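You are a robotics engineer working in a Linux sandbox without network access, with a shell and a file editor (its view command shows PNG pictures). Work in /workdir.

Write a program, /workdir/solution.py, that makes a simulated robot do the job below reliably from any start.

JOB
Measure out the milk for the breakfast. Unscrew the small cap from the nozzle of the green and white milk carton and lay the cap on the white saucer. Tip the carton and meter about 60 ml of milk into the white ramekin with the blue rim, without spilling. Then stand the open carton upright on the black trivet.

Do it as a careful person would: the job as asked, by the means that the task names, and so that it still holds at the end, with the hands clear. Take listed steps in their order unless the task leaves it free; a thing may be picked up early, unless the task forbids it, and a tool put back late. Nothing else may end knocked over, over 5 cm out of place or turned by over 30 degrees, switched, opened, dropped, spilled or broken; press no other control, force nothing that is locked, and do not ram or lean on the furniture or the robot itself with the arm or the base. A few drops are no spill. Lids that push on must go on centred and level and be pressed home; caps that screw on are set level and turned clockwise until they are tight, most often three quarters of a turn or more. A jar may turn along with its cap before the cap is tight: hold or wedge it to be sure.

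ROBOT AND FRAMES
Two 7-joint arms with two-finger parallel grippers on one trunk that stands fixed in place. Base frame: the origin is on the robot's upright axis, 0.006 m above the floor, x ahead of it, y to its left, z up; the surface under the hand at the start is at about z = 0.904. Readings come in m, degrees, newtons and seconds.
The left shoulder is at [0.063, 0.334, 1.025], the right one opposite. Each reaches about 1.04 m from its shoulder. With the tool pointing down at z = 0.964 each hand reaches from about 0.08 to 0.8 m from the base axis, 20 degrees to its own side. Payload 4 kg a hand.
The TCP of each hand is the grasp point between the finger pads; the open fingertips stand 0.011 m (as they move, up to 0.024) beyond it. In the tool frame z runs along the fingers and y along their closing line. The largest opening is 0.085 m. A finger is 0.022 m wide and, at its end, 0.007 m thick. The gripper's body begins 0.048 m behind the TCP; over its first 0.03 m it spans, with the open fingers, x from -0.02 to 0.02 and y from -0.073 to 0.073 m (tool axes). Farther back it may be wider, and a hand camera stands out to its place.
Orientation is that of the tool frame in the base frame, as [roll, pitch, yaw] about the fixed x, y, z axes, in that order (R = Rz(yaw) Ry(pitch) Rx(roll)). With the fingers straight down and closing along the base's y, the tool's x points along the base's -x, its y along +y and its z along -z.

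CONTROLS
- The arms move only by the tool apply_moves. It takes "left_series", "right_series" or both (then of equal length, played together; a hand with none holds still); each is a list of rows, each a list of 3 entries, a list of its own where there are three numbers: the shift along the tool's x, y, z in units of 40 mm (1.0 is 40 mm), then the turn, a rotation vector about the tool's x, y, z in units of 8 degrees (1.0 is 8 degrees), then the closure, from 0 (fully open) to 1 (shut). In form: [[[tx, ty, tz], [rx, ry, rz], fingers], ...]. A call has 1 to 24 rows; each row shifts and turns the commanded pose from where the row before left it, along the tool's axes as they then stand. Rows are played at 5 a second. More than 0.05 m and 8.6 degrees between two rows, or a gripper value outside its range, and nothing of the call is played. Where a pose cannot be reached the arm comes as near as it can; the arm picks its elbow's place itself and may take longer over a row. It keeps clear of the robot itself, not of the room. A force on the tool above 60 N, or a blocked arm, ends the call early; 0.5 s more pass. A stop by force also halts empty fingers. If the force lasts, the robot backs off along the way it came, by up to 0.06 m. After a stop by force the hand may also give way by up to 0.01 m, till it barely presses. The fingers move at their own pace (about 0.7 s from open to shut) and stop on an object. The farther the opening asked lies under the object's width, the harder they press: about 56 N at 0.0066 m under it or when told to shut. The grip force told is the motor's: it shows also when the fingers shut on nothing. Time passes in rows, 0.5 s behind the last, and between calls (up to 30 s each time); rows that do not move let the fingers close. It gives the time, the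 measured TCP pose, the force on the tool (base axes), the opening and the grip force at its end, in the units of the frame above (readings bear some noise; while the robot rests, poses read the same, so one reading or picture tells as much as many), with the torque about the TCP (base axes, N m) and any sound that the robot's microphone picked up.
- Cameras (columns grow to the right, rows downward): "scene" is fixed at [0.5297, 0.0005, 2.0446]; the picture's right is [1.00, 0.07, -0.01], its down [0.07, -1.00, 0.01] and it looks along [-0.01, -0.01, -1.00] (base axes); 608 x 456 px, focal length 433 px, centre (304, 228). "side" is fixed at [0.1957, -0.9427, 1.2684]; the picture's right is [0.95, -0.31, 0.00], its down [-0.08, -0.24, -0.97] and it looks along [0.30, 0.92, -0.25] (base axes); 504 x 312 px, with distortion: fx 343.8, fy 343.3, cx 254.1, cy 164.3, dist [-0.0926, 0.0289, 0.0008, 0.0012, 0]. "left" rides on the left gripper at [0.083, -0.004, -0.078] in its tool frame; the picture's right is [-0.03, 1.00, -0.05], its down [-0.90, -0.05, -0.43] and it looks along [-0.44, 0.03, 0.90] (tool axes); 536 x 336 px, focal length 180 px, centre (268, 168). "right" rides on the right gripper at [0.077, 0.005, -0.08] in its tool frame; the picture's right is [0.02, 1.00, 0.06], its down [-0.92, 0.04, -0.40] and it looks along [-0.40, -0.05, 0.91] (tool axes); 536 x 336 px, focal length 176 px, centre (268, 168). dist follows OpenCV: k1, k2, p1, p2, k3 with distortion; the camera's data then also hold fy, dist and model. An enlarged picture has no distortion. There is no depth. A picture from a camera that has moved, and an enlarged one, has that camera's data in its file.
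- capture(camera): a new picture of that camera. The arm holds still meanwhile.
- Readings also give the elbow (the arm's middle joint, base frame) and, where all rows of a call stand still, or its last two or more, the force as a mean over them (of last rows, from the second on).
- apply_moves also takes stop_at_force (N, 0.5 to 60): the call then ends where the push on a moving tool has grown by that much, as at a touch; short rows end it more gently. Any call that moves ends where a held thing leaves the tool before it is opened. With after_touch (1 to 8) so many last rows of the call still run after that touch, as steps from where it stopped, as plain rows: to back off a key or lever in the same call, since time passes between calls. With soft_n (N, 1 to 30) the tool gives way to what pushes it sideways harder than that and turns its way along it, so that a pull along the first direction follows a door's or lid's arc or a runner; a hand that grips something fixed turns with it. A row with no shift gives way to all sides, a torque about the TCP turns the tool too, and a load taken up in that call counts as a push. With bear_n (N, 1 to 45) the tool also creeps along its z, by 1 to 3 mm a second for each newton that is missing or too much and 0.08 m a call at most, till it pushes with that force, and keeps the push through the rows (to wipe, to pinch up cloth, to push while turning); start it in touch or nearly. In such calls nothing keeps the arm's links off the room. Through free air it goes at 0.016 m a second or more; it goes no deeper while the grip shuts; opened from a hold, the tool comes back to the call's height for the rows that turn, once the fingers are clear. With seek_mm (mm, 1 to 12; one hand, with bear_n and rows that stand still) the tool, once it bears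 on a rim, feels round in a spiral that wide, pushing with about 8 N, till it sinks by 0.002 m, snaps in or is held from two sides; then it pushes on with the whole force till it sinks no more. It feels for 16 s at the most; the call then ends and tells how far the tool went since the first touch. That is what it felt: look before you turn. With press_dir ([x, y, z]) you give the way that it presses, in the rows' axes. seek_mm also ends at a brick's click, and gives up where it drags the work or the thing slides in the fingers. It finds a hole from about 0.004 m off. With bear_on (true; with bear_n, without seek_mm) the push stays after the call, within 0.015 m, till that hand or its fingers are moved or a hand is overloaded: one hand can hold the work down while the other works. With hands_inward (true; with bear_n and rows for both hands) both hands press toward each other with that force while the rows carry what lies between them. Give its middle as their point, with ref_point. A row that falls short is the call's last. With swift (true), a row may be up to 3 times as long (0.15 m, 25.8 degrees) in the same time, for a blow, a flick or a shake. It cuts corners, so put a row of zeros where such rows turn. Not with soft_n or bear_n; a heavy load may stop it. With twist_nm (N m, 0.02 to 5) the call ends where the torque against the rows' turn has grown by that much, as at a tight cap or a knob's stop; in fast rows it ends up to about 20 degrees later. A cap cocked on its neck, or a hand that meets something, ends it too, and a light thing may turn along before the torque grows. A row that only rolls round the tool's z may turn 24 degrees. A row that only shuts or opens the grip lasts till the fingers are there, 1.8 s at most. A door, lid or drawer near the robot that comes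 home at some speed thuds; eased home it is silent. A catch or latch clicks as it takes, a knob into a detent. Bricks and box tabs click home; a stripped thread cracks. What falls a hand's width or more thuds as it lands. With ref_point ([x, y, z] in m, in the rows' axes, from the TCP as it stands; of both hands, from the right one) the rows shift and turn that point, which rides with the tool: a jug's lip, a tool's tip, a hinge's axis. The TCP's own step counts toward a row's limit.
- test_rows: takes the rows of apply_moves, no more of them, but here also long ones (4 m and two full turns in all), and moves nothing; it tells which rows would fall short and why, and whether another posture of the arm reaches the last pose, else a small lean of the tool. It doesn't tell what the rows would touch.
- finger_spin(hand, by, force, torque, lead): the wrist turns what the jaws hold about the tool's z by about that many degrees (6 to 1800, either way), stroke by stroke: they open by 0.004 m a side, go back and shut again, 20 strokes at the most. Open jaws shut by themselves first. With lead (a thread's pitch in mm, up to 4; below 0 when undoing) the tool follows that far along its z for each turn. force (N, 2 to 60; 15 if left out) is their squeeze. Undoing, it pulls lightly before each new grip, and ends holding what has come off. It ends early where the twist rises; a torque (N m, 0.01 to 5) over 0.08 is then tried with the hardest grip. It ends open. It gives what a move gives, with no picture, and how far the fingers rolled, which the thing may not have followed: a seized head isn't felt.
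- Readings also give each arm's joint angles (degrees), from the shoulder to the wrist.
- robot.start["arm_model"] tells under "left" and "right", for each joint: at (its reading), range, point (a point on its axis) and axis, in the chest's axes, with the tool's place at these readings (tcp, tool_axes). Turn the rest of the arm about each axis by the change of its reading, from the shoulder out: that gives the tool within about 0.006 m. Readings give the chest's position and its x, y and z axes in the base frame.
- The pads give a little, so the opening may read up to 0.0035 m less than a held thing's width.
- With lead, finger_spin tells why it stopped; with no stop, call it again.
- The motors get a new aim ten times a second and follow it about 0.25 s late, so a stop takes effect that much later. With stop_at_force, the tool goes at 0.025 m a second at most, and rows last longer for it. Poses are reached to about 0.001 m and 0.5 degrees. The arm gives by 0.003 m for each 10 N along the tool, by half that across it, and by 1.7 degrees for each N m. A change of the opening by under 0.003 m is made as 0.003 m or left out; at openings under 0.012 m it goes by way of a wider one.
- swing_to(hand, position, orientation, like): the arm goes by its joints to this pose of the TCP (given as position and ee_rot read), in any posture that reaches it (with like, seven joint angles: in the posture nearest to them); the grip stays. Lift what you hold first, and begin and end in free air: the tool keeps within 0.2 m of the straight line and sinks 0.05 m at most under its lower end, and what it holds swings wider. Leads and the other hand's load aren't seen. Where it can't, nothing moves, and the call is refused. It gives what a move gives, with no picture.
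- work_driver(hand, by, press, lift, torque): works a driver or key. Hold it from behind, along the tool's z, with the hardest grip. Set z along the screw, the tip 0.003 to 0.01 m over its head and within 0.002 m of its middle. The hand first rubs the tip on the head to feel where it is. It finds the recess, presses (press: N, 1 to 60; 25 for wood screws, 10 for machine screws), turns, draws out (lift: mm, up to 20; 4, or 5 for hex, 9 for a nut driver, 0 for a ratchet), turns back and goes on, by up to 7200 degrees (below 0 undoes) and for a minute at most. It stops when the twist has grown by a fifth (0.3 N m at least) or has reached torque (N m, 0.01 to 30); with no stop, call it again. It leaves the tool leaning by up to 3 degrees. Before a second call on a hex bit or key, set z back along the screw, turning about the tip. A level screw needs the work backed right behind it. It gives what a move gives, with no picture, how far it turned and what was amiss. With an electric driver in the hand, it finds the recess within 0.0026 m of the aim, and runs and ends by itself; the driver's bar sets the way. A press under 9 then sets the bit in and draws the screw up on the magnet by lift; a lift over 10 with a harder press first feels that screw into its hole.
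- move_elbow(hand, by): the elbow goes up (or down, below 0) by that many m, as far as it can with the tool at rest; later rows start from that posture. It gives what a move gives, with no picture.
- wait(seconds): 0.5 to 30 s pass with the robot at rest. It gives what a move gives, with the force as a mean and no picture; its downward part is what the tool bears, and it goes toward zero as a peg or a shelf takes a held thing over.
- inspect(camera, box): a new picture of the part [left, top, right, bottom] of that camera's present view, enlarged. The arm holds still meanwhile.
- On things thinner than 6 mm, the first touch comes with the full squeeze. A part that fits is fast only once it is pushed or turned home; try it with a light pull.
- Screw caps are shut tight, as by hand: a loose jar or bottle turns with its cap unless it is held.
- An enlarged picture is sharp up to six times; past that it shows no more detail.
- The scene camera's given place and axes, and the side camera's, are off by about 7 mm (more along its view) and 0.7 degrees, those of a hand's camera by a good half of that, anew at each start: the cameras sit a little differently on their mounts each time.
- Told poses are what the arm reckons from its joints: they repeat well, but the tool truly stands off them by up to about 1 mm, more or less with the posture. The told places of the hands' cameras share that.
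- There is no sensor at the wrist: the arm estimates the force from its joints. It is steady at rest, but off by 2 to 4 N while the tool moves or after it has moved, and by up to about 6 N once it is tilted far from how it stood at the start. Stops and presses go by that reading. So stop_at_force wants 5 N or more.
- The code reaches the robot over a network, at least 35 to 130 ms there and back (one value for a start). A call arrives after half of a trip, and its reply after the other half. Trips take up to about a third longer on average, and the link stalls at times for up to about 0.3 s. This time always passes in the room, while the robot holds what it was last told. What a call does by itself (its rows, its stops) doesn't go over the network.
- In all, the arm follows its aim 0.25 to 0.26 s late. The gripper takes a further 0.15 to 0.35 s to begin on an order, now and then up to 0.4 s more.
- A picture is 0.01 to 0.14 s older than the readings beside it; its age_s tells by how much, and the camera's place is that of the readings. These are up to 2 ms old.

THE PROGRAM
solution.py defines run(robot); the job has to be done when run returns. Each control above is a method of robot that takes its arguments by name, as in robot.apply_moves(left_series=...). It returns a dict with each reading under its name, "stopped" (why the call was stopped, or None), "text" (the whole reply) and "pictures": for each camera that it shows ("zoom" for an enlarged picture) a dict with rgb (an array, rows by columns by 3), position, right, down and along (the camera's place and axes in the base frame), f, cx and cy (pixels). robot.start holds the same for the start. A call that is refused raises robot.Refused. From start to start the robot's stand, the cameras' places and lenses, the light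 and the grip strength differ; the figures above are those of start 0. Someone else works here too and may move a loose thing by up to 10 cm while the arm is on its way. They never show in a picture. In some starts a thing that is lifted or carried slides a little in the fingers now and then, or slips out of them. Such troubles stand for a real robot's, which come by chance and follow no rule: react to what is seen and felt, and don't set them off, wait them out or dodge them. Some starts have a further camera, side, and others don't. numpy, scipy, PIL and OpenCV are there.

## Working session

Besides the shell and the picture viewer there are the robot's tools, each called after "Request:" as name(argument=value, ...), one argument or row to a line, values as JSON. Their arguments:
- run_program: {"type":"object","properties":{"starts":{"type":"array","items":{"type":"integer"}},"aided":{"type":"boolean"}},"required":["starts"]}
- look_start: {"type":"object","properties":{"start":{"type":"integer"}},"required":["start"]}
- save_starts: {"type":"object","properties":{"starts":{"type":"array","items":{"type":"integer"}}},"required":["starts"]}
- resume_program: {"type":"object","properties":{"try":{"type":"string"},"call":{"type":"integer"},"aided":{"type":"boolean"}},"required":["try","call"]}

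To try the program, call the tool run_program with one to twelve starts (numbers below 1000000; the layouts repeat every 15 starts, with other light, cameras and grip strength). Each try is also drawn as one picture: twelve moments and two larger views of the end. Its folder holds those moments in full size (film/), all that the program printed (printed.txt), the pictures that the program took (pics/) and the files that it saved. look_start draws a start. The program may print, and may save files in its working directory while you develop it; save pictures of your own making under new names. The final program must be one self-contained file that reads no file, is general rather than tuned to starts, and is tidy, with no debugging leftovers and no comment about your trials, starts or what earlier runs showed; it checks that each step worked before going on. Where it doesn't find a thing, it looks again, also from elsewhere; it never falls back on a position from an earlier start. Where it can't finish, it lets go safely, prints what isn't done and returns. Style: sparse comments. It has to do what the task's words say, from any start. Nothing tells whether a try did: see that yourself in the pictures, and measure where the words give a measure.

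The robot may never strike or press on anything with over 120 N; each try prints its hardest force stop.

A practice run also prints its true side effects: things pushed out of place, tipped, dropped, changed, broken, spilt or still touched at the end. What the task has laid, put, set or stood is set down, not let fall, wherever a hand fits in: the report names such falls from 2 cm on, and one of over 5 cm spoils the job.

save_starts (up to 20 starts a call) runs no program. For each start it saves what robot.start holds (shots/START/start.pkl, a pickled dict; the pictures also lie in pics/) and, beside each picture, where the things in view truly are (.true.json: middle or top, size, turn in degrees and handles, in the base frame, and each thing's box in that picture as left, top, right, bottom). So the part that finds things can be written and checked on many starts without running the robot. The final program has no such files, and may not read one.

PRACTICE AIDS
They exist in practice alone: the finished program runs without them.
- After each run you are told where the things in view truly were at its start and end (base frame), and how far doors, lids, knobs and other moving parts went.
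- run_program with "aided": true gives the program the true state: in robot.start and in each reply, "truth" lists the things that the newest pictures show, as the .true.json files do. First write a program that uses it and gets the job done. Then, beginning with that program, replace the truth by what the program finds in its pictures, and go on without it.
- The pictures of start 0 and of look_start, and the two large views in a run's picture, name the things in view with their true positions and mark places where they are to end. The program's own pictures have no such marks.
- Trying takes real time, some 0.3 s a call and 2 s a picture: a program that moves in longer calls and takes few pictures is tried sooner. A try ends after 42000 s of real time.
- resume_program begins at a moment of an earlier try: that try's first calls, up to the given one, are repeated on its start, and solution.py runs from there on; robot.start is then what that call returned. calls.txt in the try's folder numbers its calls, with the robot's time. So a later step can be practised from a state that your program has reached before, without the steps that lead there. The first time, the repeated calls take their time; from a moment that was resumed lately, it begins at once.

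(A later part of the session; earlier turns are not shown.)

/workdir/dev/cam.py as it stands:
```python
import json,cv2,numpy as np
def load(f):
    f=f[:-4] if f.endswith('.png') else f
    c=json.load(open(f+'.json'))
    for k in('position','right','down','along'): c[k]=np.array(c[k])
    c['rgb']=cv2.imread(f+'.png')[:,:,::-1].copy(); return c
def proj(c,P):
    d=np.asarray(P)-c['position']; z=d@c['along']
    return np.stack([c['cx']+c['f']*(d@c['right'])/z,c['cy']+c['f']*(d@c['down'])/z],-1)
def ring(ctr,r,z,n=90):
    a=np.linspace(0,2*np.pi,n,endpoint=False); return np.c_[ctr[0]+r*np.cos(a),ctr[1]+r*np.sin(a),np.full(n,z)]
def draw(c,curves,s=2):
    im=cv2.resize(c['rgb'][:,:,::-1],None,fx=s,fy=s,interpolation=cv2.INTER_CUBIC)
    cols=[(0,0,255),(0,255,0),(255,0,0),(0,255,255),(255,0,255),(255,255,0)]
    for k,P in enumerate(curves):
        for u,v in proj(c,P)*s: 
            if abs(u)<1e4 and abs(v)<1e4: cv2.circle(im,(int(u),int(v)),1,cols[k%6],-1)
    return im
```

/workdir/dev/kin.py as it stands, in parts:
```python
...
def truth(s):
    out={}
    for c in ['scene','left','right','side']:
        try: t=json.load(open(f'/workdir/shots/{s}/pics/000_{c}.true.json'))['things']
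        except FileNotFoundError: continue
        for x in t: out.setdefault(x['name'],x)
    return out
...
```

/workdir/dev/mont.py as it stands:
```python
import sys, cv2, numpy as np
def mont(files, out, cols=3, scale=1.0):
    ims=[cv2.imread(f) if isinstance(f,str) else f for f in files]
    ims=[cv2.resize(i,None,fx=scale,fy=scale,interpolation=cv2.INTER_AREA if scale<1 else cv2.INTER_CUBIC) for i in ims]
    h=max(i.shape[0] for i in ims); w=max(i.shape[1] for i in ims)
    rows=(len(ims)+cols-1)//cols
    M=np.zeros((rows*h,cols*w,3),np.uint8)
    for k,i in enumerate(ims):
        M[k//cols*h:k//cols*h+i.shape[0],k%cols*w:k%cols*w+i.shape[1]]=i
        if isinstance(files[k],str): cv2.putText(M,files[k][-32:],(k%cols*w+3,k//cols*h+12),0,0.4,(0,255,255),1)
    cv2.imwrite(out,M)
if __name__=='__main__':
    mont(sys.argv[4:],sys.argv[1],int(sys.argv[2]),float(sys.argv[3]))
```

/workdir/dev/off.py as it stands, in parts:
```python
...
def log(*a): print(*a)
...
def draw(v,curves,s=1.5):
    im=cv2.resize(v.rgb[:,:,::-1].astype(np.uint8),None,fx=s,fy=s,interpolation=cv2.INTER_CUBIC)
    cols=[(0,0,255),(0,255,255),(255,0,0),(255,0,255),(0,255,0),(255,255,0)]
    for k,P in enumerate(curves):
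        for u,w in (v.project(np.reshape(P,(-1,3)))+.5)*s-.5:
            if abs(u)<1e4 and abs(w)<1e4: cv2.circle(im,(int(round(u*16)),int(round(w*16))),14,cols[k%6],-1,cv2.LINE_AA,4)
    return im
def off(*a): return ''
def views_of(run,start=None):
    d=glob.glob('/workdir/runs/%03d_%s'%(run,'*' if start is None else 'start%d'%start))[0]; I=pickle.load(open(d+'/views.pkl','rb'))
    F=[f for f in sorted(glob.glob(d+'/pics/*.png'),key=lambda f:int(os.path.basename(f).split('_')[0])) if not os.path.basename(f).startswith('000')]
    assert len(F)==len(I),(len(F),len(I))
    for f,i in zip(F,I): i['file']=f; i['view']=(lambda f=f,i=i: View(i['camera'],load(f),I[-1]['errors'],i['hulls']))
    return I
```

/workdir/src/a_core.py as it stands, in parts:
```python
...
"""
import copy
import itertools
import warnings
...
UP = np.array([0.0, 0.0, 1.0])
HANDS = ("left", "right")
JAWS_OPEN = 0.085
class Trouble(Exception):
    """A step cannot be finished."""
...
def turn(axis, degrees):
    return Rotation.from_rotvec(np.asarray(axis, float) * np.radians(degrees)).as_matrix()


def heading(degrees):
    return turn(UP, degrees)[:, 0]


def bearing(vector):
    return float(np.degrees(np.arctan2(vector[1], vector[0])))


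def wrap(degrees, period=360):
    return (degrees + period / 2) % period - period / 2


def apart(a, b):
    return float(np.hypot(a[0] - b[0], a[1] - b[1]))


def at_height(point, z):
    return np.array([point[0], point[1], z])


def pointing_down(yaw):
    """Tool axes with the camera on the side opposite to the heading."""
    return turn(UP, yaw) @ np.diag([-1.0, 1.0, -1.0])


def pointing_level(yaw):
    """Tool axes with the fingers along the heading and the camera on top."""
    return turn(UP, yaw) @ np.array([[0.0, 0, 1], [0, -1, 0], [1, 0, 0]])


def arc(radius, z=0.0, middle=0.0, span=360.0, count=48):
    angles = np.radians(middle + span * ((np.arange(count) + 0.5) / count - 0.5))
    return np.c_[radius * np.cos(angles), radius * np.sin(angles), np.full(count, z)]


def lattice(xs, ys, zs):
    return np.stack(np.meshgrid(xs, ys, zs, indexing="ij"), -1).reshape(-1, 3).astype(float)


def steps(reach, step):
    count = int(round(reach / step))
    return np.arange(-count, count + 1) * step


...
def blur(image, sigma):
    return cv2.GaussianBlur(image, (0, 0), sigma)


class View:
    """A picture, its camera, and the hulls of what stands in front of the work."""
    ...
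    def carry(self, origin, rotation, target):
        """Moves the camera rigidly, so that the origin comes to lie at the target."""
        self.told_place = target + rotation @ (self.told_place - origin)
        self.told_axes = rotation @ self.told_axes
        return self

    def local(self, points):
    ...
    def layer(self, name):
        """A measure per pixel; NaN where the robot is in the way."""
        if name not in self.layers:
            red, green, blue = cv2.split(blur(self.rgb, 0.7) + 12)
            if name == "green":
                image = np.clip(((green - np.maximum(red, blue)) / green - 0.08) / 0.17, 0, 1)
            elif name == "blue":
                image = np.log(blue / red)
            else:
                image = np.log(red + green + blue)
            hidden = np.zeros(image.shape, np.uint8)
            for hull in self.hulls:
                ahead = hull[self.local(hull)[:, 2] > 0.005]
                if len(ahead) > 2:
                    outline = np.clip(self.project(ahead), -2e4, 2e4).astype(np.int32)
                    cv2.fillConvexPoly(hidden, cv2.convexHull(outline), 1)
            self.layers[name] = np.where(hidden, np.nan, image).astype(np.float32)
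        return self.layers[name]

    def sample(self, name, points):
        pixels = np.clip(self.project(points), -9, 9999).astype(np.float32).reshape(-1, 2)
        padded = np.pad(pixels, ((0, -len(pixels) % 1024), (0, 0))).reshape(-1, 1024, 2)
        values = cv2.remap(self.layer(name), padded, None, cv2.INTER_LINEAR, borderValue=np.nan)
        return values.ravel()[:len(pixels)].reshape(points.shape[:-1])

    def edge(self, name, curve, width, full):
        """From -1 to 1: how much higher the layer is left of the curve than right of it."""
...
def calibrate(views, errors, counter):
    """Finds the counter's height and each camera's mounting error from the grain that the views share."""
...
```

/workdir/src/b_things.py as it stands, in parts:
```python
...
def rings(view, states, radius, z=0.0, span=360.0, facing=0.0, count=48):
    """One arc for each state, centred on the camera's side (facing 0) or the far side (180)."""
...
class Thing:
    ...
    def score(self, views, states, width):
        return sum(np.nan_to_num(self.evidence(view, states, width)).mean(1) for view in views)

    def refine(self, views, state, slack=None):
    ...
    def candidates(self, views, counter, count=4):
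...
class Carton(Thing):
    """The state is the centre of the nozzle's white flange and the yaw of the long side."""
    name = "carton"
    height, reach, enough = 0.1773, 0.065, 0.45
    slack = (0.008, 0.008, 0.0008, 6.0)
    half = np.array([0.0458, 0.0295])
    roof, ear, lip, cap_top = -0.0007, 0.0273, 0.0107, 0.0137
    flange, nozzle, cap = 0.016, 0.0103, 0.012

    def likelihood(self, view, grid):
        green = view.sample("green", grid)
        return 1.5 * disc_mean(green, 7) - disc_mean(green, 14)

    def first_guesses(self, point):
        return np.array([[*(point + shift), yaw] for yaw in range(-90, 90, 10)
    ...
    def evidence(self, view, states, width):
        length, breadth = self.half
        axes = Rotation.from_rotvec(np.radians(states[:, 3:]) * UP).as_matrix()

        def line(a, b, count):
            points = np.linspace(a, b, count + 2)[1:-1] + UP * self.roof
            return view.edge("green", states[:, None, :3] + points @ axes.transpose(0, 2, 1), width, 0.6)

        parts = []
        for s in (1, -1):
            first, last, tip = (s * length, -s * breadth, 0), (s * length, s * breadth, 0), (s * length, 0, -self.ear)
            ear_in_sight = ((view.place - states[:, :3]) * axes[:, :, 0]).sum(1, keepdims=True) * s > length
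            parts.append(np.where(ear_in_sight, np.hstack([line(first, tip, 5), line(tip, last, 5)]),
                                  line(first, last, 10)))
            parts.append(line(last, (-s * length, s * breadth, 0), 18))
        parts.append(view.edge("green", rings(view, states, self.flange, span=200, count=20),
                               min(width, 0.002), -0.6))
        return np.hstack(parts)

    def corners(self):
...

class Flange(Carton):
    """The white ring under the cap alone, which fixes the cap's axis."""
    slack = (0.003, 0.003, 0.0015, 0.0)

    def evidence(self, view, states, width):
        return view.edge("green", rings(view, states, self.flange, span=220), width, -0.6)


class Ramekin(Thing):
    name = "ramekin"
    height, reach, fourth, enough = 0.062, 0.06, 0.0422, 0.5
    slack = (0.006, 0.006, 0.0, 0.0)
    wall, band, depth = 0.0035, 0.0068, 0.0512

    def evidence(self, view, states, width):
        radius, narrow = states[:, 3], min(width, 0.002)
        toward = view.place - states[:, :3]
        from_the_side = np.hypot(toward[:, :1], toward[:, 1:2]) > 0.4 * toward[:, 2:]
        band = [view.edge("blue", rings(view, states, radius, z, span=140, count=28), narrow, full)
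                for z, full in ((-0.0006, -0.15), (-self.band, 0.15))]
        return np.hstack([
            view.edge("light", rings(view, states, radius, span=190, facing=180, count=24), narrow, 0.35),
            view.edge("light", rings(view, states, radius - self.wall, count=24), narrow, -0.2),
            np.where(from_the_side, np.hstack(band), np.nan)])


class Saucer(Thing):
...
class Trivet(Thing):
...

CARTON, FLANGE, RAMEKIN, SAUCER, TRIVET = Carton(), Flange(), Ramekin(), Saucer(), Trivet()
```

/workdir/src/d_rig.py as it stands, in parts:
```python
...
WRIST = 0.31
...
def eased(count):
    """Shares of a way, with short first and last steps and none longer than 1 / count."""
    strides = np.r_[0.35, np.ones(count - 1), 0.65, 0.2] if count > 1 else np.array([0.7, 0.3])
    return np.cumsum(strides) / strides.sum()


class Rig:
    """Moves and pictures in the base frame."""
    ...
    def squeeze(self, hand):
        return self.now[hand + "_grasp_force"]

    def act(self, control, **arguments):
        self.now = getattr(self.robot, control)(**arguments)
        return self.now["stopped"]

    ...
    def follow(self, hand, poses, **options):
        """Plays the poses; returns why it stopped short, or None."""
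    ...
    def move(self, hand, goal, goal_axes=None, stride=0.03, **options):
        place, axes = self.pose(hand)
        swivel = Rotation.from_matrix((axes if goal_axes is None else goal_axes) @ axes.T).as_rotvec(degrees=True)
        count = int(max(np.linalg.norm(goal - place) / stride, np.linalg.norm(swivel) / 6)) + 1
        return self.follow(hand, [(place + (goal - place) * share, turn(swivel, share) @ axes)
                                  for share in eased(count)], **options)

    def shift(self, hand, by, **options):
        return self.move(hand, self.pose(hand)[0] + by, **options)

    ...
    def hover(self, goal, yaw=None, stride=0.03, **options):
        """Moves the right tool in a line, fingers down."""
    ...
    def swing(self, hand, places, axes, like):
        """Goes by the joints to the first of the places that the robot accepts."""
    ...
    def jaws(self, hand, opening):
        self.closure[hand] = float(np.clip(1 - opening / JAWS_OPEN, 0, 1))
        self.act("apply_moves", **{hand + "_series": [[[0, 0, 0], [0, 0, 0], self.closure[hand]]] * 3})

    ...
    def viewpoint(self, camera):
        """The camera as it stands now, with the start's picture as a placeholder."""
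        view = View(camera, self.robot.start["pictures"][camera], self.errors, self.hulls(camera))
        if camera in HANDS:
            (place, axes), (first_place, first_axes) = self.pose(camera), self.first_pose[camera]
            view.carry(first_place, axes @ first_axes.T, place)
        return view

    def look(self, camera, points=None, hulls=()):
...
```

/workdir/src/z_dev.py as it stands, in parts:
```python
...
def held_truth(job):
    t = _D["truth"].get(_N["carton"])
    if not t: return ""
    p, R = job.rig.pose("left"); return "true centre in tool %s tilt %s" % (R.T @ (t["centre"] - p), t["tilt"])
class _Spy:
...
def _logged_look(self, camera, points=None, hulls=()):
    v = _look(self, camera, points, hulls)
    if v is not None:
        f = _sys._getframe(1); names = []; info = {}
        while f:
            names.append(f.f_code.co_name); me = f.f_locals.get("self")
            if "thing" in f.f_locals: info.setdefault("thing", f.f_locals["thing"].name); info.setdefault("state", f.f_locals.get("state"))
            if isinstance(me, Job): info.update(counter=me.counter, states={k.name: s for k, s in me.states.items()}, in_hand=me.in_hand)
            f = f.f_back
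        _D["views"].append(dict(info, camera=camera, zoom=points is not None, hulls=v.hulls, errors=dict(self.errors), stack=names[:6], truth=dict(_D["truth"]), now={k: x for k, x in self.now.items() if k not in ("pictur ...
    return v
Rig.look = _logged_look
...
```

```bash
cd /workdir && python3 - <<'E'
s=open('src/a_core.py').read()
s=s.replace('''        self.told_axes = rotation @ self.told_axes
''','''        self.told_axes = rotation @ self.told_axes
        self.hulls = [target + (hull - origin) @ rotation.T for hull in self.hulls]
''').replace('"""Moves the camera rigidly','"""Moves camera and hulls rigidly')
s=s.replace("hidden = np.zeros(image.shape, np.uint8)\n","hidden = cv2.morphologyEx((self.rgb.max(2) < 3).astype(np.uint8), cv2.MORPH_OPEN, np.ones((21, 21)))\n")
s=s.replace("import copy\n","")
open('src/a_core.py','w').write(s)

s=open('src/d_rig.py').read()
s=s.replace('self.errors, self.hulls(camera))\n        if camera in HANDS','self.errors)\n        if camera in HANDS').replace('''            view.carry(first_place, axes @ first_axes.T, place)
''','''            view.carry(first_place, axes @ first_axes.T, place)
        view.hulls = self.hulls(camera)
''')
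open('src/d_rig.py','w').write(s)

s=open('src/b_things.py').read()
s=s.replace("half = np.array([0.0458, 0.0295])\n    roof, ear, lip, cap_top = -0.0007, 0.0273,","half, swivel = np.array([0.045, 0.0284]), UP\n    roof, ear, lip, cap_top = -0.0008, 0.0279,")
s=s.replace("np.radians(states[:, 3:]) * UP)","np.radians(states[:, 3:]) * self.swivel)")
s=s.replace('''        parts.append(view.edge("green", rings(view, states, self.flange, span=200, count=20),
                               min(width, 0.002), -0.6))
        return np.hstack(parts)
''','''        flange = rings(view, states, self.flange, span=200, count=20)
        flange[..., 2] -= ((flange - states[:, None, :3]) * axes[:, None, :, 2]).sum(-1)
        return np.hstack([*parts, view.edge("green", flange, min(width, 0.002), -0.6)])
''')
s=s.replace('''class Flange(Carton):''','''class HeldCarton(Carton):
    """The carton in the frame of the level hand, where it can only slide and pitch between the pads."""
    slack, swivel, enough = (0.002, 0.002, 0.002, 2.5), np.array([0.0, 1.0, 0.0]), 0.4
    sight = lattice((-0.03, 0.06), (-0.036, 0.036), (0.0, 0.085))

    def fit(self, view):
        places = lattice(np.arange(0.003, 0.045, 0.004), [0], np.arange(-0.005, 0.078, 0.002))
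        guesses = np.array([[*place, pitch] for pitch in steps(20, 5) for place in places])
        best = guesses[np.argsort(-self.score([view], guesses, 0.003))[:3]]
        states = np.array([self.refine([view], guess) for guess in best])
        return states[self.score([view], states, 0.0005).argmax()]


class Flange(Carton):''').replace("slack = (0.003, 0.003, 0.0015, 0.0)","slack = (0.003, 0.003, 0.0, 0.0)")
s=s.replace("height, reach, fourth, enough = 0.062,","height, reach, fourth, enough = 0.0625,")
s=s.replace("CARTON, FLANGE, RAMEKIN, SAUCER, TRIVET = Carton(), Flange(), Ramekin(), Saucer(), Trivet()","CARTON, HELD, FLANGE = Carton(), HeldCarton(), Flange()\nRAMEKIN, SAUCER, TRIVET = Ramekin(), Saucer(), Trivet()")
open('src/b_things.py','w').write(s)
E
cat > src/c_milk.py <<'E'


# ---------------------------------------------------------------- the milk

DROOP = 15


def tipped(tilt, toward=90.0):
    """The carton's axes when tipped toward a bearing, nearly over its broad side, the hand's end raised."""
    return turn(np.cross(UP, heading(toward)), tilt) @ turn(UP, toward - 90 + DROOP)


class Outflow:
    """The nozzle as a round weir: the flow goes with the square of the milk's head over its lip."""
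    capacity = 880.0
    rate = 0.28  # ml a second at a head of 1 mm

    def __init__(self):
        shares = (np.arange(24) + 0.5) / 24
        cells = lattice(2 * shares - 1, 2 * shares - 1, -shares) * (*CARTON.half, CARTON.height)
        bore = np.vstack([arc(CARTON.nozzle - 0.001, z) for z in (0, CARTON.lip)])
        self.tilts, self.contents = np.arange(30.0, 140.0), np.arange(0, self.capacity, 5)
        self.heads = 1000 * np.array([np.quantile(cells @ up, self.contents / self.capacity) - (bore @ up).min()
                                      for up in (tipped(tilt)[2] for tilt in self.tilts)])
        self.poured = np.zeros(len(self.contents))

    def head(self, content, tilt):
        row, share = int(tilt - self.tilts[0]), tilt % 1
        return np.interp(content, self.contents, (1 - share) * self.heads[row] + share * self.heads[row + 1])

    def tilt_for(self, content, head):
        heads = [np.interp(content, self.contents, row) for row in self.heads]
        return float(np.interp(head, np.maximum.accumulate(heads), self.tilts))

    def content_for(self, tilt, head):
        return float(np.interp(head, self.head(self.contents, tilt), self.contents))

    def drained(self, content, tilts):
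        """What is left after a row's time at each of the tilts."""
        for tilt in tilts:
            content = np.maximum(content - 0.2 * self.rate * np.clip(self.head(content, tilt), 0, 15) ** 2, 0)
        return content

    def sip(self, content, start, amount, head=4.5):
        """The tilts, row by row, that pour about the amount and then stop the flow."""
        plans = []
        for rows in range(17):
            tilts = list(np.linspace(start, self.tilt_for(content, head), 5)[1:])
            for row in range(rows):
                tilts.append(self.tilt_for(content - (row + 2) * 0.2 * self.rate * head ** 2, head))
            plans.append([*tilts, *np.linspace(tilts[-1], self.tilt_for(content, -3), 5)[1:]])
        return min(plans, key=lambda tilts: abs(content - self.drained(content, tilts) - amount))


def inner_wall(view, ramekin):
    """Points on the ramekin's far inner wall, by depth under the rim and by angle."""
    depths = np.arange(0, RAMEKIN.depth + 0.004, 0.00025)
    far = rings(view, ramekin[None], ramekin[3] - RAMEKIN.wall, span=130, facing=180, count=260)
    return far - depths[:, None, None] * UP


def in_sight_inside(view, ramekin, points):
    rays = view.place - points
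    at_rim = points + rays * ((ramekin[2] - points[..., 2:]) / rays[..., 2:])
    return np.linalg.norm(at_rim - ramekin[:3], axis=-1) < ramekin[3] - RAMEKIN.wall - 0.0015


def splashed(before, after):
    """The share of the ramekin's wall on which something new, a stream or drops, shows."""
    points = inner_wall(*after) - after[1][:3]
    old, new = (np.where(in_sight_inside(view, ramekin, points + ramekin[:3]),
                         view.sample("light", points + ramekin[:3]), np.nan) for view, ramekin in (before, after))
    valid = np.isfinite(old + new)
    change, weight = np.where(valid, new - old, 0).astype(np.float32), valid.astype(np.float32)
    fine, broad = (blur(change, sigma) / (blur(weight, sigma) + 1e-6) for sigma in (1.5, 14))
    return np.mean(np.abs(fine - broad)[valid] > 0.06)
E
cat > src/e_job.py <<'E'


# ---------------------------------------------------------------- the job

MEASURE = 60.0
NOMINAL_COUNTER = 0.91
GRIP = np.array([0.015, 0.0, 0.063])  # the flange from the level hand's TCP
TCP_OVER_CAP = 0.0152
CARRY_CLEARANCE = 0.058
TRAVEL_HEIGHT = 0.25
SAFE_TILT = 55.0
ALL_CAMERAS = ("scene", *HANDS)


class Slipped(Trouble):
    """The carton no longer sits well in the hand."""


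class Moved(Trouble):
    """The ramekin is no longer under the nozzle."""


def require(stopped, doing):
    if stopped:
        raise Trouble(f"{doing}: {stopped}")


class Job:
    def __init__(self, robot):
        self.rig = Rig(robot)
        self.counter = NOMINAL_COUNTER
        self.states = {}
        self.under_carton = 0.0
        self.hold = None
        self.capped = True
        self.milk = 0.0

    def above(self, point, height):
        return at_height(point, self.counter + height)

    # ---- seeing

    def look(self, cameras, points=None, past_carton=True):
        hulls = []
        if past_carton and CARTON in self.states:
            flange, axes = self.carton_pose()
            hulls = [flange + CARTON.corners() @ axes.T]
        views = [self.rig.look(camera, points, hulls) for camera in cameras]
        return [view for view in views if view is not None]

    def confirm(self, thing, state, cameras):
        """Looks closely where the thing is expected, and notes its place if it is there."""
        state = np.r_[self.above(state, thing.height + self.under_carton * (thing is CARTON)), state[3]]
        around = state[:3] + np.vstack([arc(thing.reach), arc(0.6 * thing.reach, -0.01)])
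        fits = []
        for view in self.look(cameras, around, thing is not CARTON):
            fit = thing.refine([view], state)
            quality, seen = thing.quality([view], fit)
            ray = view.place - fit[:3]
            log("confirm", thing.name, view.camera, fit, "q %.2f seen %.2f" % (quality, seen), off(thing, fit))  #DEV
            if seen > 0.25:
                fits.append([(seen * ray[2]) ** 2 / np.linalg.norm(ray) ** 3, quality, *fit])
        if not fits:
            return False
        weights, qualities, fits = np.array(fits)[:, 0], np.array(fits)[:, 1], np.array(fits)[:, 2:]
        if np.average(qualities, weights=weights) < thing.enough:
            return False
        self.states[thing] = np.average(fits, 0, weights * (qualities >= thing.enough))
        return True

    def search(self, thing):
        views = self.look(ALL_CAMERAS, past_carton=thing is not CARTON)
        tried = []
        for group in (views, *([view] for view in views)):
            for state in thing.candidates(group, self.counter)[:3 if len(group) > 1 else 2]:
                if all(apart(state, other) > 0.015 for other in tried):
                    if self.confirm(thing, state, ALL_CAMERAS):
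                        return True
                    tried.append(state)
        return False

    def locate(self, thing, cameras=ALL_CAMERAS):
        if thing in self.states and self.confirm(thing, self.states[thing], cameras) or self.search(thing):
            return self.states[thing]
        raise Trouble(f"the {thing.name} is not to be seen")

    def survey(self):
        rig = self.rig
        views = [rig.viewpoint(camera) for camera in ALL_CAMERAS]
        rig.swing("right", [self.above((0.5, -0.55), 0.32)], pointing_down(-300), [-20, 18, -10, 60, 5, 105, -110])
        rig.move("left", self.above((0.5, 0.22), 0.3), pointing_down(-40))
        views += self.look(HANDS)
        require(rig.swing("right", [self.above(p, 0.29) for p in ((0.42, -0.42), (0.38, -0.48))],
                          pointing_down(-250), [-20, 18, -10, 60, 5, 105, -60]), "readying the right hand")
        require(rig.swing("left", [self.above(p, 0.3) for p in ((0.46, 0.06), (0.5, 0.12))],
                          pointing_level(-10), [48, 12, -24, 137, -63, -79, 31]), "readying the left hand")
        views += self.look(ALL_CAMERAS)
        counter = calibrate(views, rig.errors, self.counter)
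        if counter is None:
            raise Trouble("the cameras do not agree on the counter")
        self.counter = counter
        for thing in (CARTON, SAUCER, TRIVET, RAMEKIN):
            self.locate(thing)

    # ---- holding the carton

    def grip_pose(self, back=0.0, up=0.0):
        *flange, yaw = self.states[CARTON]
        yaw = wrap(yaw + 30, 180) - 30
        return flange - turn(UP, yaw) @ (GRIP + (back, 0, -up)), pointing_level(yaw)

    def carton_stayed(self):
        before, now = self.states[CARTON], self.locate(CARTON, HANDS)
        return apart(before, now) < 0.007 and abs(wrap(now[3] - before[3], 180)) < 6

    def take_carton(self):
        rig = self.rig
        for _ in range(6):
            require(rig.move("left", *self.grip_pose(0.075, 0.125)), "nearing the carton")
            if not self.carton_stayed():
                continue
            stopped = rig.move("left", *self.grip_pose(0.045), stride=0.018)
            if not stopped and self.carton_stayed():
                if not rig.move("left", *self.grip_pose(), stride=0.01) and self.close_on_carton():
                    return
                rig.jaws("left", JAWS_OPEN)
            place, axes = rig.pose("left")
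            rig.move("left", self.above(place - 0.03 * axes[:, 2], 0.24))
        raise Trouble("the carton could not be gripped")

    def close_on_carton(self):
        """Closes in small steps up to a firm but gentle squeeze."""
        for opening in (0.066, *np.arange(0.059, 0.048, -0.0032)):
            self.rig.jaws("left", opening)
            if self.rig.squeeze("left") > 12:
                return self.see_hold()
        return False

    def hand_frame(self):
        place, axes = self.rig.pose("left")
        return place, axes @ pointing_level(0).T

    def see_hold(self):
        """Finds how the carton sits between the fingers, and whether its cap is on."""
        place, frame = self.hand_frame()
        view = self.rig.look("left", place + HELD.sight @ frame.T).carry(place, frame.T, np.zeros(3))
        hold = HELD.fit(view)
        log("hold", hold, "q %.2f" % HELD.quality([view], hold)[0], held_truth(self))  #DEV
        if self.rig.squeeze("left") < 4 or HELD.quality([view], hold)[0] < HELD.enough:
            return False
        nozzle = lattice([-CARTON.nozzle], steps(0.006, 0.002), (0.006, 0.008))
        self.capped = np.nanmean(view.sample("green", hold[:3] + nozzle)) > 0.4
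        self.hold = hold
        return True

    def check_hold(self):
        if not self.see_hold() or np.linalg.norm(self.hold[:3] - GRIP) > 0.018 or abs(self.hold[3]) > 9:
            raise Slipped("the carton slips from the fingers")

    def carton_pose(self):
        """The flange's centre and the carton's axes."""
        if self.hold is None:
            return self.states[CARTON][:3], turn(UP, self.states[CARTON][3])
        place, frame = self.hand_frame()
        return place + frame @ self.hold[:3], frame @ turn(HELD.swivel, self.hold[3])

    def hand_for(self, flange, carton_axes):
        frame = carton_axes @ turn(HELD.swivel, -self.hold[3])
        return flange - frame @ self.hold[:3], frame @ pointing_level(0)

    def upright_at(self, place, yaw, clearance):
        return self.hand_for(self.above(place, CARTON.height + clearance), turn(UP, yaw))

    def carry(self, goal, yaw, check):
        """Lifts the carton and carries it upright, in short legs with a check of the hold after each."""
        start, axes = self.carton_pose()
        first_yaw = bearing(axes[:, 0])
        for share in np.linspace(0, 1, 1 + int(np.ceil(apart(start, goal) / 0.1 - 0.01))):
            place = start[:2] + (goal[:2] - start[:2]) * share
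            pose = self.upright_at(place, first_yaw + (yaw - first_yaw) * share, CARRY_CLEARANCE)
            stopped = self.rig.move("left", *pose, stride=0.022 if share else 0.012)
            check()
            require(stopped, "carrying the carton")

    def check_held(self):
        if not self.see_hold():
            raise Slipped("the carton has left the fingers")

    def set_down(self, place, yaw, height):
        rig = self.rig
        rig.move("left", *self.upright_at(place, yaw, height + 0.014), stride=0.012)
        self.check_held()
        rig.move("left", *self.upright_at(place, yaw, height + 0.007), stride=0.012)
        rig.move("left", *self.upright_at(place, yaw, height - 0.008), stride=0.002, stop_at_force=6)
        self.under_carton = height

    def let_go(self):
        rig = self.rig
        flange, axes = self.carton_pose()
        self.states[CARTON], self.hold = np.r_[flange, bearing(axes[:, 0])], None
        rig.jaws("left", JAWS_OPEN)
        ahead = rig.pose("left")[1][:, 2]
        rig.shift("left", -0.06 * ahead + 0.01 * UP, stride=0.015)
        rig.shift("left", -0.03 * ahead + 0.11 * UP)

    def regrip(self):
        """Stands the carton where it was picked up, if it is still held, and takes it anew."""
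        if self.see_hold():
            stand, yaw = self.states[CARTON], bearing(self.grip_pose()[1][:, 2])
            with contextlib.suppress(Slipped):
                self.carry(stand, yaw, self.check_held)
                self.set_down(stand, yaw, self.under_carton)
        self.let_go()
        self.locate(CARTON)
        self.take_carton()

    # ---- the cap

    def holds_cap(self):
        return 0.008 < self.rig.opening("right") < 0.033 and self.rig.squeeze("right") > 4

    def aim_at_flange(self):
        self.check_hold()
        state = np.r_[self.carton_pose()[0], 0]
        views = self.look(("right",), state[:3] + np.vstack([arc(0.024, -0.003), arc(0.015, 0.016)]), False)
        finer = FLANGE.refine(views, state) if views else state
        log("flange", state, finer, FLANGE.quality(views, finer), off(CARTON, state), off(CARTON, finer), finer[2] - self.counter)  #DEV
        if views and FLANGE.quality(views, finer)[0] > 0.5 and apart(finer, state) < 0.006:
            state = (state + finer) / 2
        return state[:3]

    def unscrew(self):
        rig = self.rig
        rig.jaws("right", 0.042)
        for _ in range(4):
            flange = self.carton_pose()[0]
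            require(rig.hover(flange + 0.06 * UP, -250), "reaching over the cap")
            grip = self.aim_at_flange() + (CARTON.cap_top + TCP_OVER_CAP) * UP
            require(rig.move("right", grip + 0.016 * UP, pointing_down(-250)), "reaching the cap")
            if rig.move("right", grip, pointing_down(-250), stride=0.005, stop_at_force=8):
                continue
            rig.act("finger_spin", hand="right", by=-1080, force=20, torque=2.0, lead=-3)
            if self.holds_cap():
                rig.closure["right"] = 1 - (rig.opening("right") - 0.005) / JAWS_OPEN
                stopped = rig.shift("right", 0.014 * UP, stride=0.005, stop_at_force=10)
                if not stopped and self.holds_cap():
                    return
            rig.jaws("right", 0.042)
        raise Trouble("the cap does not come off")

    def lay_cap(self):
        rig = self.rig
        flange = self.carton_pose()[0]
        for _ in range(4):
            rig.hover(self.above(rig.pose("right")[0], TRAVEL_HEIGHT))
            saucer = self.locate(SAUCER)
            yaw = -90 if saucer[1] > flange[1] - 0.03 else -285
            require(rig.hover(self.above(saucer, TRAVEL_HEIGHT - 0.01), yaw), "carrying the cap")
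            require(rig.hover(self.above(saucer, 0.12), yaw), "lowering the cap")
            if apart(saucer, self.locate(SAUCER, ("right",))) > 0.02:
                continue
            saucer = self.states[SAUCER]
            require(rig.hover(self.above(saucer, 0.052), yaw, stride=0.02), "lowering the cap")
            rig.hover(self.above(saucer, 0.026), yaw, stride=0.002, stop_at_force=5)
            rig.shift("right", 0.001 * UP)
            rig.jaws("right", 0.04)
            rig.hover(self.above(saucer, 0.1), yaw, stride=0.015)
            self.look(("right",), saucer[:3] + arc(0.08))
            rig.hover(self.above(saucer, TRAVEL_HEIGHT), yaw)
            return

    def park_right(self):
        rig = self.rig
        flange = self.carton_pose()[0]
        if rig.pose("right")[0][1] > flange[1] - 0.1:
            rig.hover(self.above(flange + (0.03, -0.12, 0), TRAVEL_HEIGHT), -180)
        require(rig.hover(self.above((0.28, -0.6), 0.3), -270), "clearing the right hand")

    # ---- the pour

    def pour_pose(self, tilt, toward):
        """The lip low over the ramekin, with the carton clear of its rim and of low things beside it."""
        axes, ahead = tipped(tilt, toward), heading(toward)
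        lip = axes @ (CARTON.nozzle * heading(90 - DROOP) + CARTON.lip * UP)
        aim = self.states[RAMEKIN][:3] - np.interp(tilt, (0, SAFE_TILT), (0.1, 0.01)) * ahead
        corners = CARTON.corners()
        clearance = np.where(corners[:, 2] < -0.1, np.interp(tilt, (0, 20, 70), (CARRY_CLEARANCE, 0.07, 0.052)),
                             RAMEKIN.height + 0.011)
        return self.hand_for(self.above(aim - lip, (clearance - corners @ axes[2]).max()), axes)

    def pour_bearing(self):
        """The first way of tipping that leaves the wrist room in front of the shoulder."""
        for toward in range(80, 150, 5):
            poses = [self.pour_pose(tilt, toward) for tilt in range(0, 111, 10)]
            if all(np.linalg.norm(place - WRIST * axes[:, 2] - self.rig.shoulder["left"]) > 0.3 for place, axes in poses):
                break
        return toward

    def tilt(self):
        return float(np.degrees(np.arccos(min(self.carton_pose()[1][2, 2], 1))))

    def tip(self, tilts, toward):
        require(self.rig.follow("left", [self.pour_pose(tilt, toward) for tilt in tilts]), "tipping the carton")

    def tip_to(self, tilt, toward):
        start = self.tilt()
        self.tip(start + (tilt - start) * eased(int(abs(tilt - start) / 6) + 1), toward)

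    def watch_ramekin(self):
        """A close picture of the ramekin from the pouring hand, and where it is by that picture."""
        ramekin = self.states[RAMEKIN]
        view = self.rig.look("left", ramekin[:3] + arc(ramekin[3] + 0.002))
        fit = RAMEKIN.refine([view], ramekin, (0.002, 0.002, 0.001, 0))
        log("watch %.1f" % self.tilt(), fit, "q %.2f seen %.2f" % RAMEKIN.quality([view], fit), off(RAMEKIN, fit))  #DEV
        if RAMEKIN.quality([view], fit)[0] < 0.4:
            raise Moved("the ramekin does not stay in place")
        return view, fit

    def pour(self):
        for _ in range(5):
            ramekin = self.locate(RAMEKIN)
            toward = self.pour_bearing()
            self.carry(ramekin[:3] - 0.1 * heading(toward), toward - 90 + DROOP, self.check_hold)
            if apart(ramekin, self.locate(RAMEKIN)) > 0.015:
                continue
            try:
                self.tip_to(SAFE_TILT, toward)
                self.check_hold()
                if self.confirm(RAMEKIN, self.states[RAMEKIN], ("left",)):
                    return self.meter(toward)
            except Moved:
                continue
            finally:
                self.tip_to(0, toward)
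        raise Trouble("the ramekin does not stay in place")

    def meter(self, toward):
        outflow = Outflow()
        self.tip_to(SAFE_TILT + 6, toward)
        before, content = self.watch_ramekin(), outflow.content_for(self.tilt(), 3)
        while content > 60:
            content -= 35
            self.tip(np.linspace(self.tilt(), outflow.tilt_for(content, 3), 5)[1:], toward)
            now = self.watch_ramekin()
            log("splashed", content, splashed(before, now))  #DEV
            if splashed(before, now) > 0.02 and self.tilt() > 78:
                break
            before = now
        while self.milk < MEASURE - 3:
            tilts = outflow.sip(content, self.tilt(), min(MEASURE - self.milk, 16))
            self.tip(tilts, toward)
            self.milk += content - outflow.drained(content, tilts)
            content = outflow.drained(content, tilts)
            log("sip", np.round(tilts, 1), self.milk)  #DEV
            for _ in range(2):
                self.rig.act("wait", seconds=1.0)
                self.watch_ramekin()
            self.see_hold()
        self.tip_to(70, toward)
        self.watch_ramekin()

    # ---- the end

    def stand_carton(self):
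        for _ in range(5):
            trivet = self.locate(TRIVET)
            yaw = np.clip(bearing(trivet[:3] - self.rig.shoulder["left"]) - 8, -50, -35)
            self.carry(trivet, yaw, self.check_held)
            if apart(trivet, self.locate(TRIVET)) < 0.015:
                self.set_down(self.states[TRIVET], yaw, TRIVET.height)
                self.let_go()
                self.locate(CARTON)
                self.locate(RAMEKIN)  #DEV
                return

    def work(self):
        self.survey()
        self.take_carton()
        for step in (self.unscrew, self.lay_cap, self.park_right, self.pour, self.stand_carton):
            for _ in range(5):
                try:
                    step()
                    break
                except Slipped:
                    log("SLIPPED")  #DEV
                    self.regrip()


def run(robot):
    warnings.simplefilter("ignore")
    job = Job(robot)
    try:
        job.work()
    except (Trouble, robot.Refused) as trouble:
        print("TROUBLE", trouble)
        job.look(ALL_CAMERAS)  #DEV
E
sed -i 's/^import itertools/import contextlib\nimport itertools/' src/a_core.py
sed -i 's/in_hand=me.in_hand/hold=me.hold, milk=me.milk/; s/p, R = job.rig.pose("left"); return "true centre in tool %s tilt %s" % (R.T @ (t\["centre"\] - p), t\["tilt"\])/p, R = job.hand_frame(); return "true %s tilt %s" % (R.T @ (t["centre"] - p) + (0, 0, 0.0833), t["tilt"])/' src/z_dev.py
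cat > dev/t10.py <<'E'
exec(open('/workdir/dev/off.py').read())
t=time.time(); o=Outflow(); print(time.time()-t)
print([round(o.tilt_for(c,3),1) for c in range(800,50,-35)]); print(o.content_for(61,3),o.content_for(94,2.5))
t=time.time(); p=o.sip(260,94,20); print(np.round(p,1),260-o.drained(260,p),time.time()-t)
z,E=pickle.load(open('dev/cal0.pkl','rb')); prev=None
for n in (35,39,42,46,50,53,57,60,64,67,71):
    v=View('left',load('runs/006_start0/pics/%03d_zoom.png'%n),E); st=np.r_[kin.truth(0)['blue-rimmed ramekin']['centre'][:2],z+0.0625,0.0422]
    f=RAMEKIN.refine([v],st,(0.002,0.002,0.001,0)); print(n,((f-st)*1000).round(1),np.round(RAMEKIN.quality([v],f),2),prev and splashed(prev,(v,f))); prev=(v,f)
C=pickle.load(open('dev/cal10.pkl','rb'))
for s in (6,8,14):
    z,E=C[s]
    for i in views_of(10,s):
        if 'check_hold' in i['stack']:
            p=np.array(i['now']['left_position']); R=Rotation.from_euler('xyz',i['now']['left_ee_rot'],degrees=True).as_matrix()@pointing_level(0).T
            v=View('left',load(i['file']),E,i['hulls']).carry(p,R.T,np.zeros(3)); t=time.time(); h=HELD.fit(v)
            print(s,h,np.round(HELD.quality([v],h),2),R.T@(i['truth']['shelf stable milk carton']['centre']-p)+(0,0,0.0833),round(time.time()-t,2))
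E
python3 dev/t10.py
```

```text
0.07268714904785156
[57.2, 65.5, 70.6, 74.0, 76.4, 78.3, 79.9, 81.4, 82.8, 84.2, 85.6, 87.0, 88.4, 89.8, 91.0, 92.3, 93.6, 94.9, 96.4, 98.2, 100.6, 104.9]
786.0898627023431 220.51689697845913
[93.9 93.9 93.8 93.7 93.8 93.8 93.9 93.9 94.  94.  94.  94.1 94.1 94.2 94.2 94.2 94.3 94.3 93.1 91.8 90.6 89.3] 19.953058632308057 0.022275924682617188
35 [ 0.5  0.3 -0.7  0. ] [0.6 1. ] None
39 [ 0.5  0.3 -0.4  0. ] [0.65 1.  ] 0.0035920577617328518
42 [ 0.3  0.5 -0.4  0. ] [0.6 1. ] 0.004963446100917431
46 [ 0.7  0.6 -1.1  0. ] [0.62 0.96] 0.007695466638098809
50 [ 0.6  0.2 -0.8  0. ] [0.6  0.86] 0.007500311770679304
53 [ 0.4  0.7 -0.8  0. ] [0.61 0.81] 0.0037373863211660643
57 [ 0.3  0.5 -0.3  0. ] [0.57 0.78] 0.0005337603416066186
60 [ 0.6  0.  -1.   0. ] [0.54 0.74] 0.001086240361842691
64 [ 0.3  0.7 -0.6  0. ] [0.53 0.73] 0.0006773497798613215
67 [ 0.1  0.5 -0.3  0. ] [0.5  0.72] 0.09411100178564921
71 [ 0.3  0.2 -0.7  0. ] [0.45 0.7 ] 0.3134809678261194
6 [ 0.0346  0.0044  0.0389 20.    ] [0.38 1.  ] [0.021  0.0002 0.0606] 0.19
6 [ 0.0218 -0.      0.0137 -1.9404] [0.81 0.61] [0.017  0.0006 0.0173] 0.19
6 [ 0.0211  0.0002  0.0131 -2.5   ] [0.89 0.61] [0.0165 0.0011 0.017 ] 0.19
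6 [ 0.0199 -0.0002  0.0152 -1.3811] [0.84 0.62] [0.0166 0.0005 0.0172] 0.19
8 [0.0248 0.0024 0.053  9.1062] [0.45 1.  ] [0.0143 0.0003 0.0627] 0.19
8 [ 0.0156 -0.0005  0.0591  0.    ] [0.72 1.  ] [ 0.0136 -0.      0.0597] 0.18
8 [ 0.0143 -0.0002  0.0548  0.    ] [0.76 0.97] [0.0139 0.0002 0.0551] 0.19
8 [ 0.0143 -0.0001  0.0481 -0.6762] [0.79 0.95] [ 0.0132 -0.0002  0.0489] 0.18
14 [ 0.0381  0.0043  0.045  13.7373] [0.52 1.  ] [0.0148 0.0006 0.0642] 0.19
14 [ 0.0389  0.0028  0.045  13.8237] [0.53 1.  ] [0.015  0.0002 0.0643] 0.18
14 [ 0.0214  0.0004  0.0493 13.3938] [0.51 0.99] [0.0155 0.0004 0.0635] 0.19
14 [ 0.0242 -0.001   0.0489 13.2996] [0.48 1.  ] [0.0148 0.0012 0.0639] 0.18
```

```bash
cd /workdir && python3 - <<'E'
s=open('src/b_things.py').read()
old=s[s.index("class HeldCarton"):s.index("class Flange")]
new='''class HeldCarton(Carton):
    """In the frame of the level hand: the middle of the carton's near top edge, and its pitch between the pads."""
    slack, swivel, enough = (0.002, 0.002, 0.0015, 2.5), np.array([0.0, 1.0, 0.0]), 0.45
    sight = lattice((-0.03, 0.06), (-0.036, 0.036), (0.0, 0.085))

    def at_flange(self, states):
        along = Rotation.from_rotvec(np.radians(states[:, 3:]) * self.swivel).apply((self.half[0], 0, 0))
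        return np.c_[states[:, :3] + along, states[:, 3]]

    def evidence(self, view, states, width):
        return super().evidence(view, self.at_flange(states), width)

    def fit(self, view):
        places, fits = lattice(np.arange(-0.042, 0, 0.003), [0], np.arange(-0.005, 0.078, 0.002)), []
        for pitch in steps(16, 8):
            guesses = np.c_[places, np.full(len(places), pitch)]
            fits.append(self.refine([view], guesses[self.score([view], guesses, 0.0015).argmax()]))
        return fits[self.score([view], np.array(fits), 0.0007).argmax()]


'''
s=s.replace(old,new); open('src/b_things.py','w').write(s)
s=open('src/e_job.py').read()
old=s[s.index("        hold = HELD.fit(view)"):s.index("    def check_hold")]
new='''        fit = HELD.fit(view)
        log("hold", HELD.at_flange(fit[None])[0], "q %.2f" % HELD.quality([view], fit)[0], held_truth(self))  #DEV
        if self.rig.squeeze("left") < 4 or HELD.quality([view], fit)[0] < HELD.enough:
            return False
        self.hold = HELD.at_flange(fit[None])[0]
        nozzle = lattice([-CARTON.nozzle], steps(0.006, 0.002), (0.006, 0.008)) @ turn(HELD.swivel, self.hold[3]).T
        self.capped = np.nanmean(view.sample("green", self.hold[:3] + nozzle)) > 0.4
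        return True

'''
s=s.replace(old,new); open('src/e_job.py','w').write(s)
E
sed -i 's/print(s,h,np/print(s,HELD.at_flange(h[None])[0],np/' dev/t10.py; python3 dev/t10.py | tail -12
python3 - <<'E'
exec(open('/workdir/dev/off.py').read())
z,E=pickle.load(open('dev/cal0.pkl','rb')); ims=[]
for n in (42,60):
    v=View('left',load('runs/006_start0/pics/%03d_zoom.png'%n),E); st=np.r_[kin.truth(0)['blue-rimmed ramekin']['centre'][:2],z+0.0625,0.0422]
    f=RAMEKIN.refine([v],st,(0.002,0.002,0.001,0))
    for w in (0.0005,0.001,0.0018): print(n,w,[np.round(np.nanmean(x),2) for x in np.split(RAMEKIN.evidence(v,f[None],w)[0],[24,48,76])])
    ims.append(draw(v,[rings(v,f[None],0.0422),rings(v,f[None],0.0422-0.0035),rings(v,f[None],0.0422,-0.0068,140,count=20)],3)[:800,:900])
mont(ims,'dev/o.png',2,1)
E
```

```text
6 [ 0.0212 -0.0002  0.0602  1.14  ] [0.66 1.  ] [0.021  0.0002 0.0606] 0.23
6 [ 0.0208 -0.0001  0.0144 -1.3406] [0.81 0.61] [0.017  0.0006 0.0173] 0.24
6 [ 0.0193  0.0002  0.0145 -1.1544] [0.88 0.61] [0.0165 0.0011 0.017 ] 0.23
6 [ 0.0205 -0.0002  0.0148 -1.6166] [0.84 0.62] [0.0166 0.0005 0.0172] 0.23
8 [ 0.0152 -0.0004  0.0629  0.3456] [0.66 1.  ] [0.0143 0.0003 0.0627] 0.23
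8 [ 0.0155 -0.0005  0.0591  0.0467] [0.72 1.  ] [ 0.0136 -0.      0.0597] 0.23
8 [ 0.0143 -0.0002  0.0548  0.    ] [0.76 0.97] [0.0139 0.0002 0.0551] 0.23
8 [ 0.0143 -0.0001  0.0481 -0.61  ] [0.79 0.95] [ 0.0132 -0.0002  0.0489] 0.24
14 [ 0.0136  0.0034  0.051  13.3056] [0.44 0.97] [0.0148 0.0006 0.0642] 0.23
14 [ 0.0147  0.0028  0.051  13.3834] [0.45 0.97] [0.015  0.0002 0.0643] 0.23
14 [0.0149 0.     0.0627 0.324 ] [0.71 0.99] [0.0155 0.0004 0.0635] 0.23
14 [ 0.0197  0.0008  0.0501 13.3056] [0.5  0.99] [0.0148 0.0012 0.0639] 0.23
42 0.0005 [np.float32(0.7), np.float32(0.57), np.float32(0.61), np.float32(0.87)]
42 0.001 [np.float32(0.78), np.float32(0.57), np.float32(0.52), np.float32(0.93)]
42 0.0018 [np.float32(0.78), np.float32(0.42), np.float32(0.3), np.float32(0.91)]
60 0.0005 [np.float32(0.52), np.float32(0.3), np.float32(0.67), np.float32(0.93)]
60 0.001 [np.float32(0.57), np.float32(0.3), np.float32(0.66), np.float32(0.97)]
60 0.0018 [np.float32(0.55), np.float32(0.02), np.float32(0.57), np.float32(0.97)]
```

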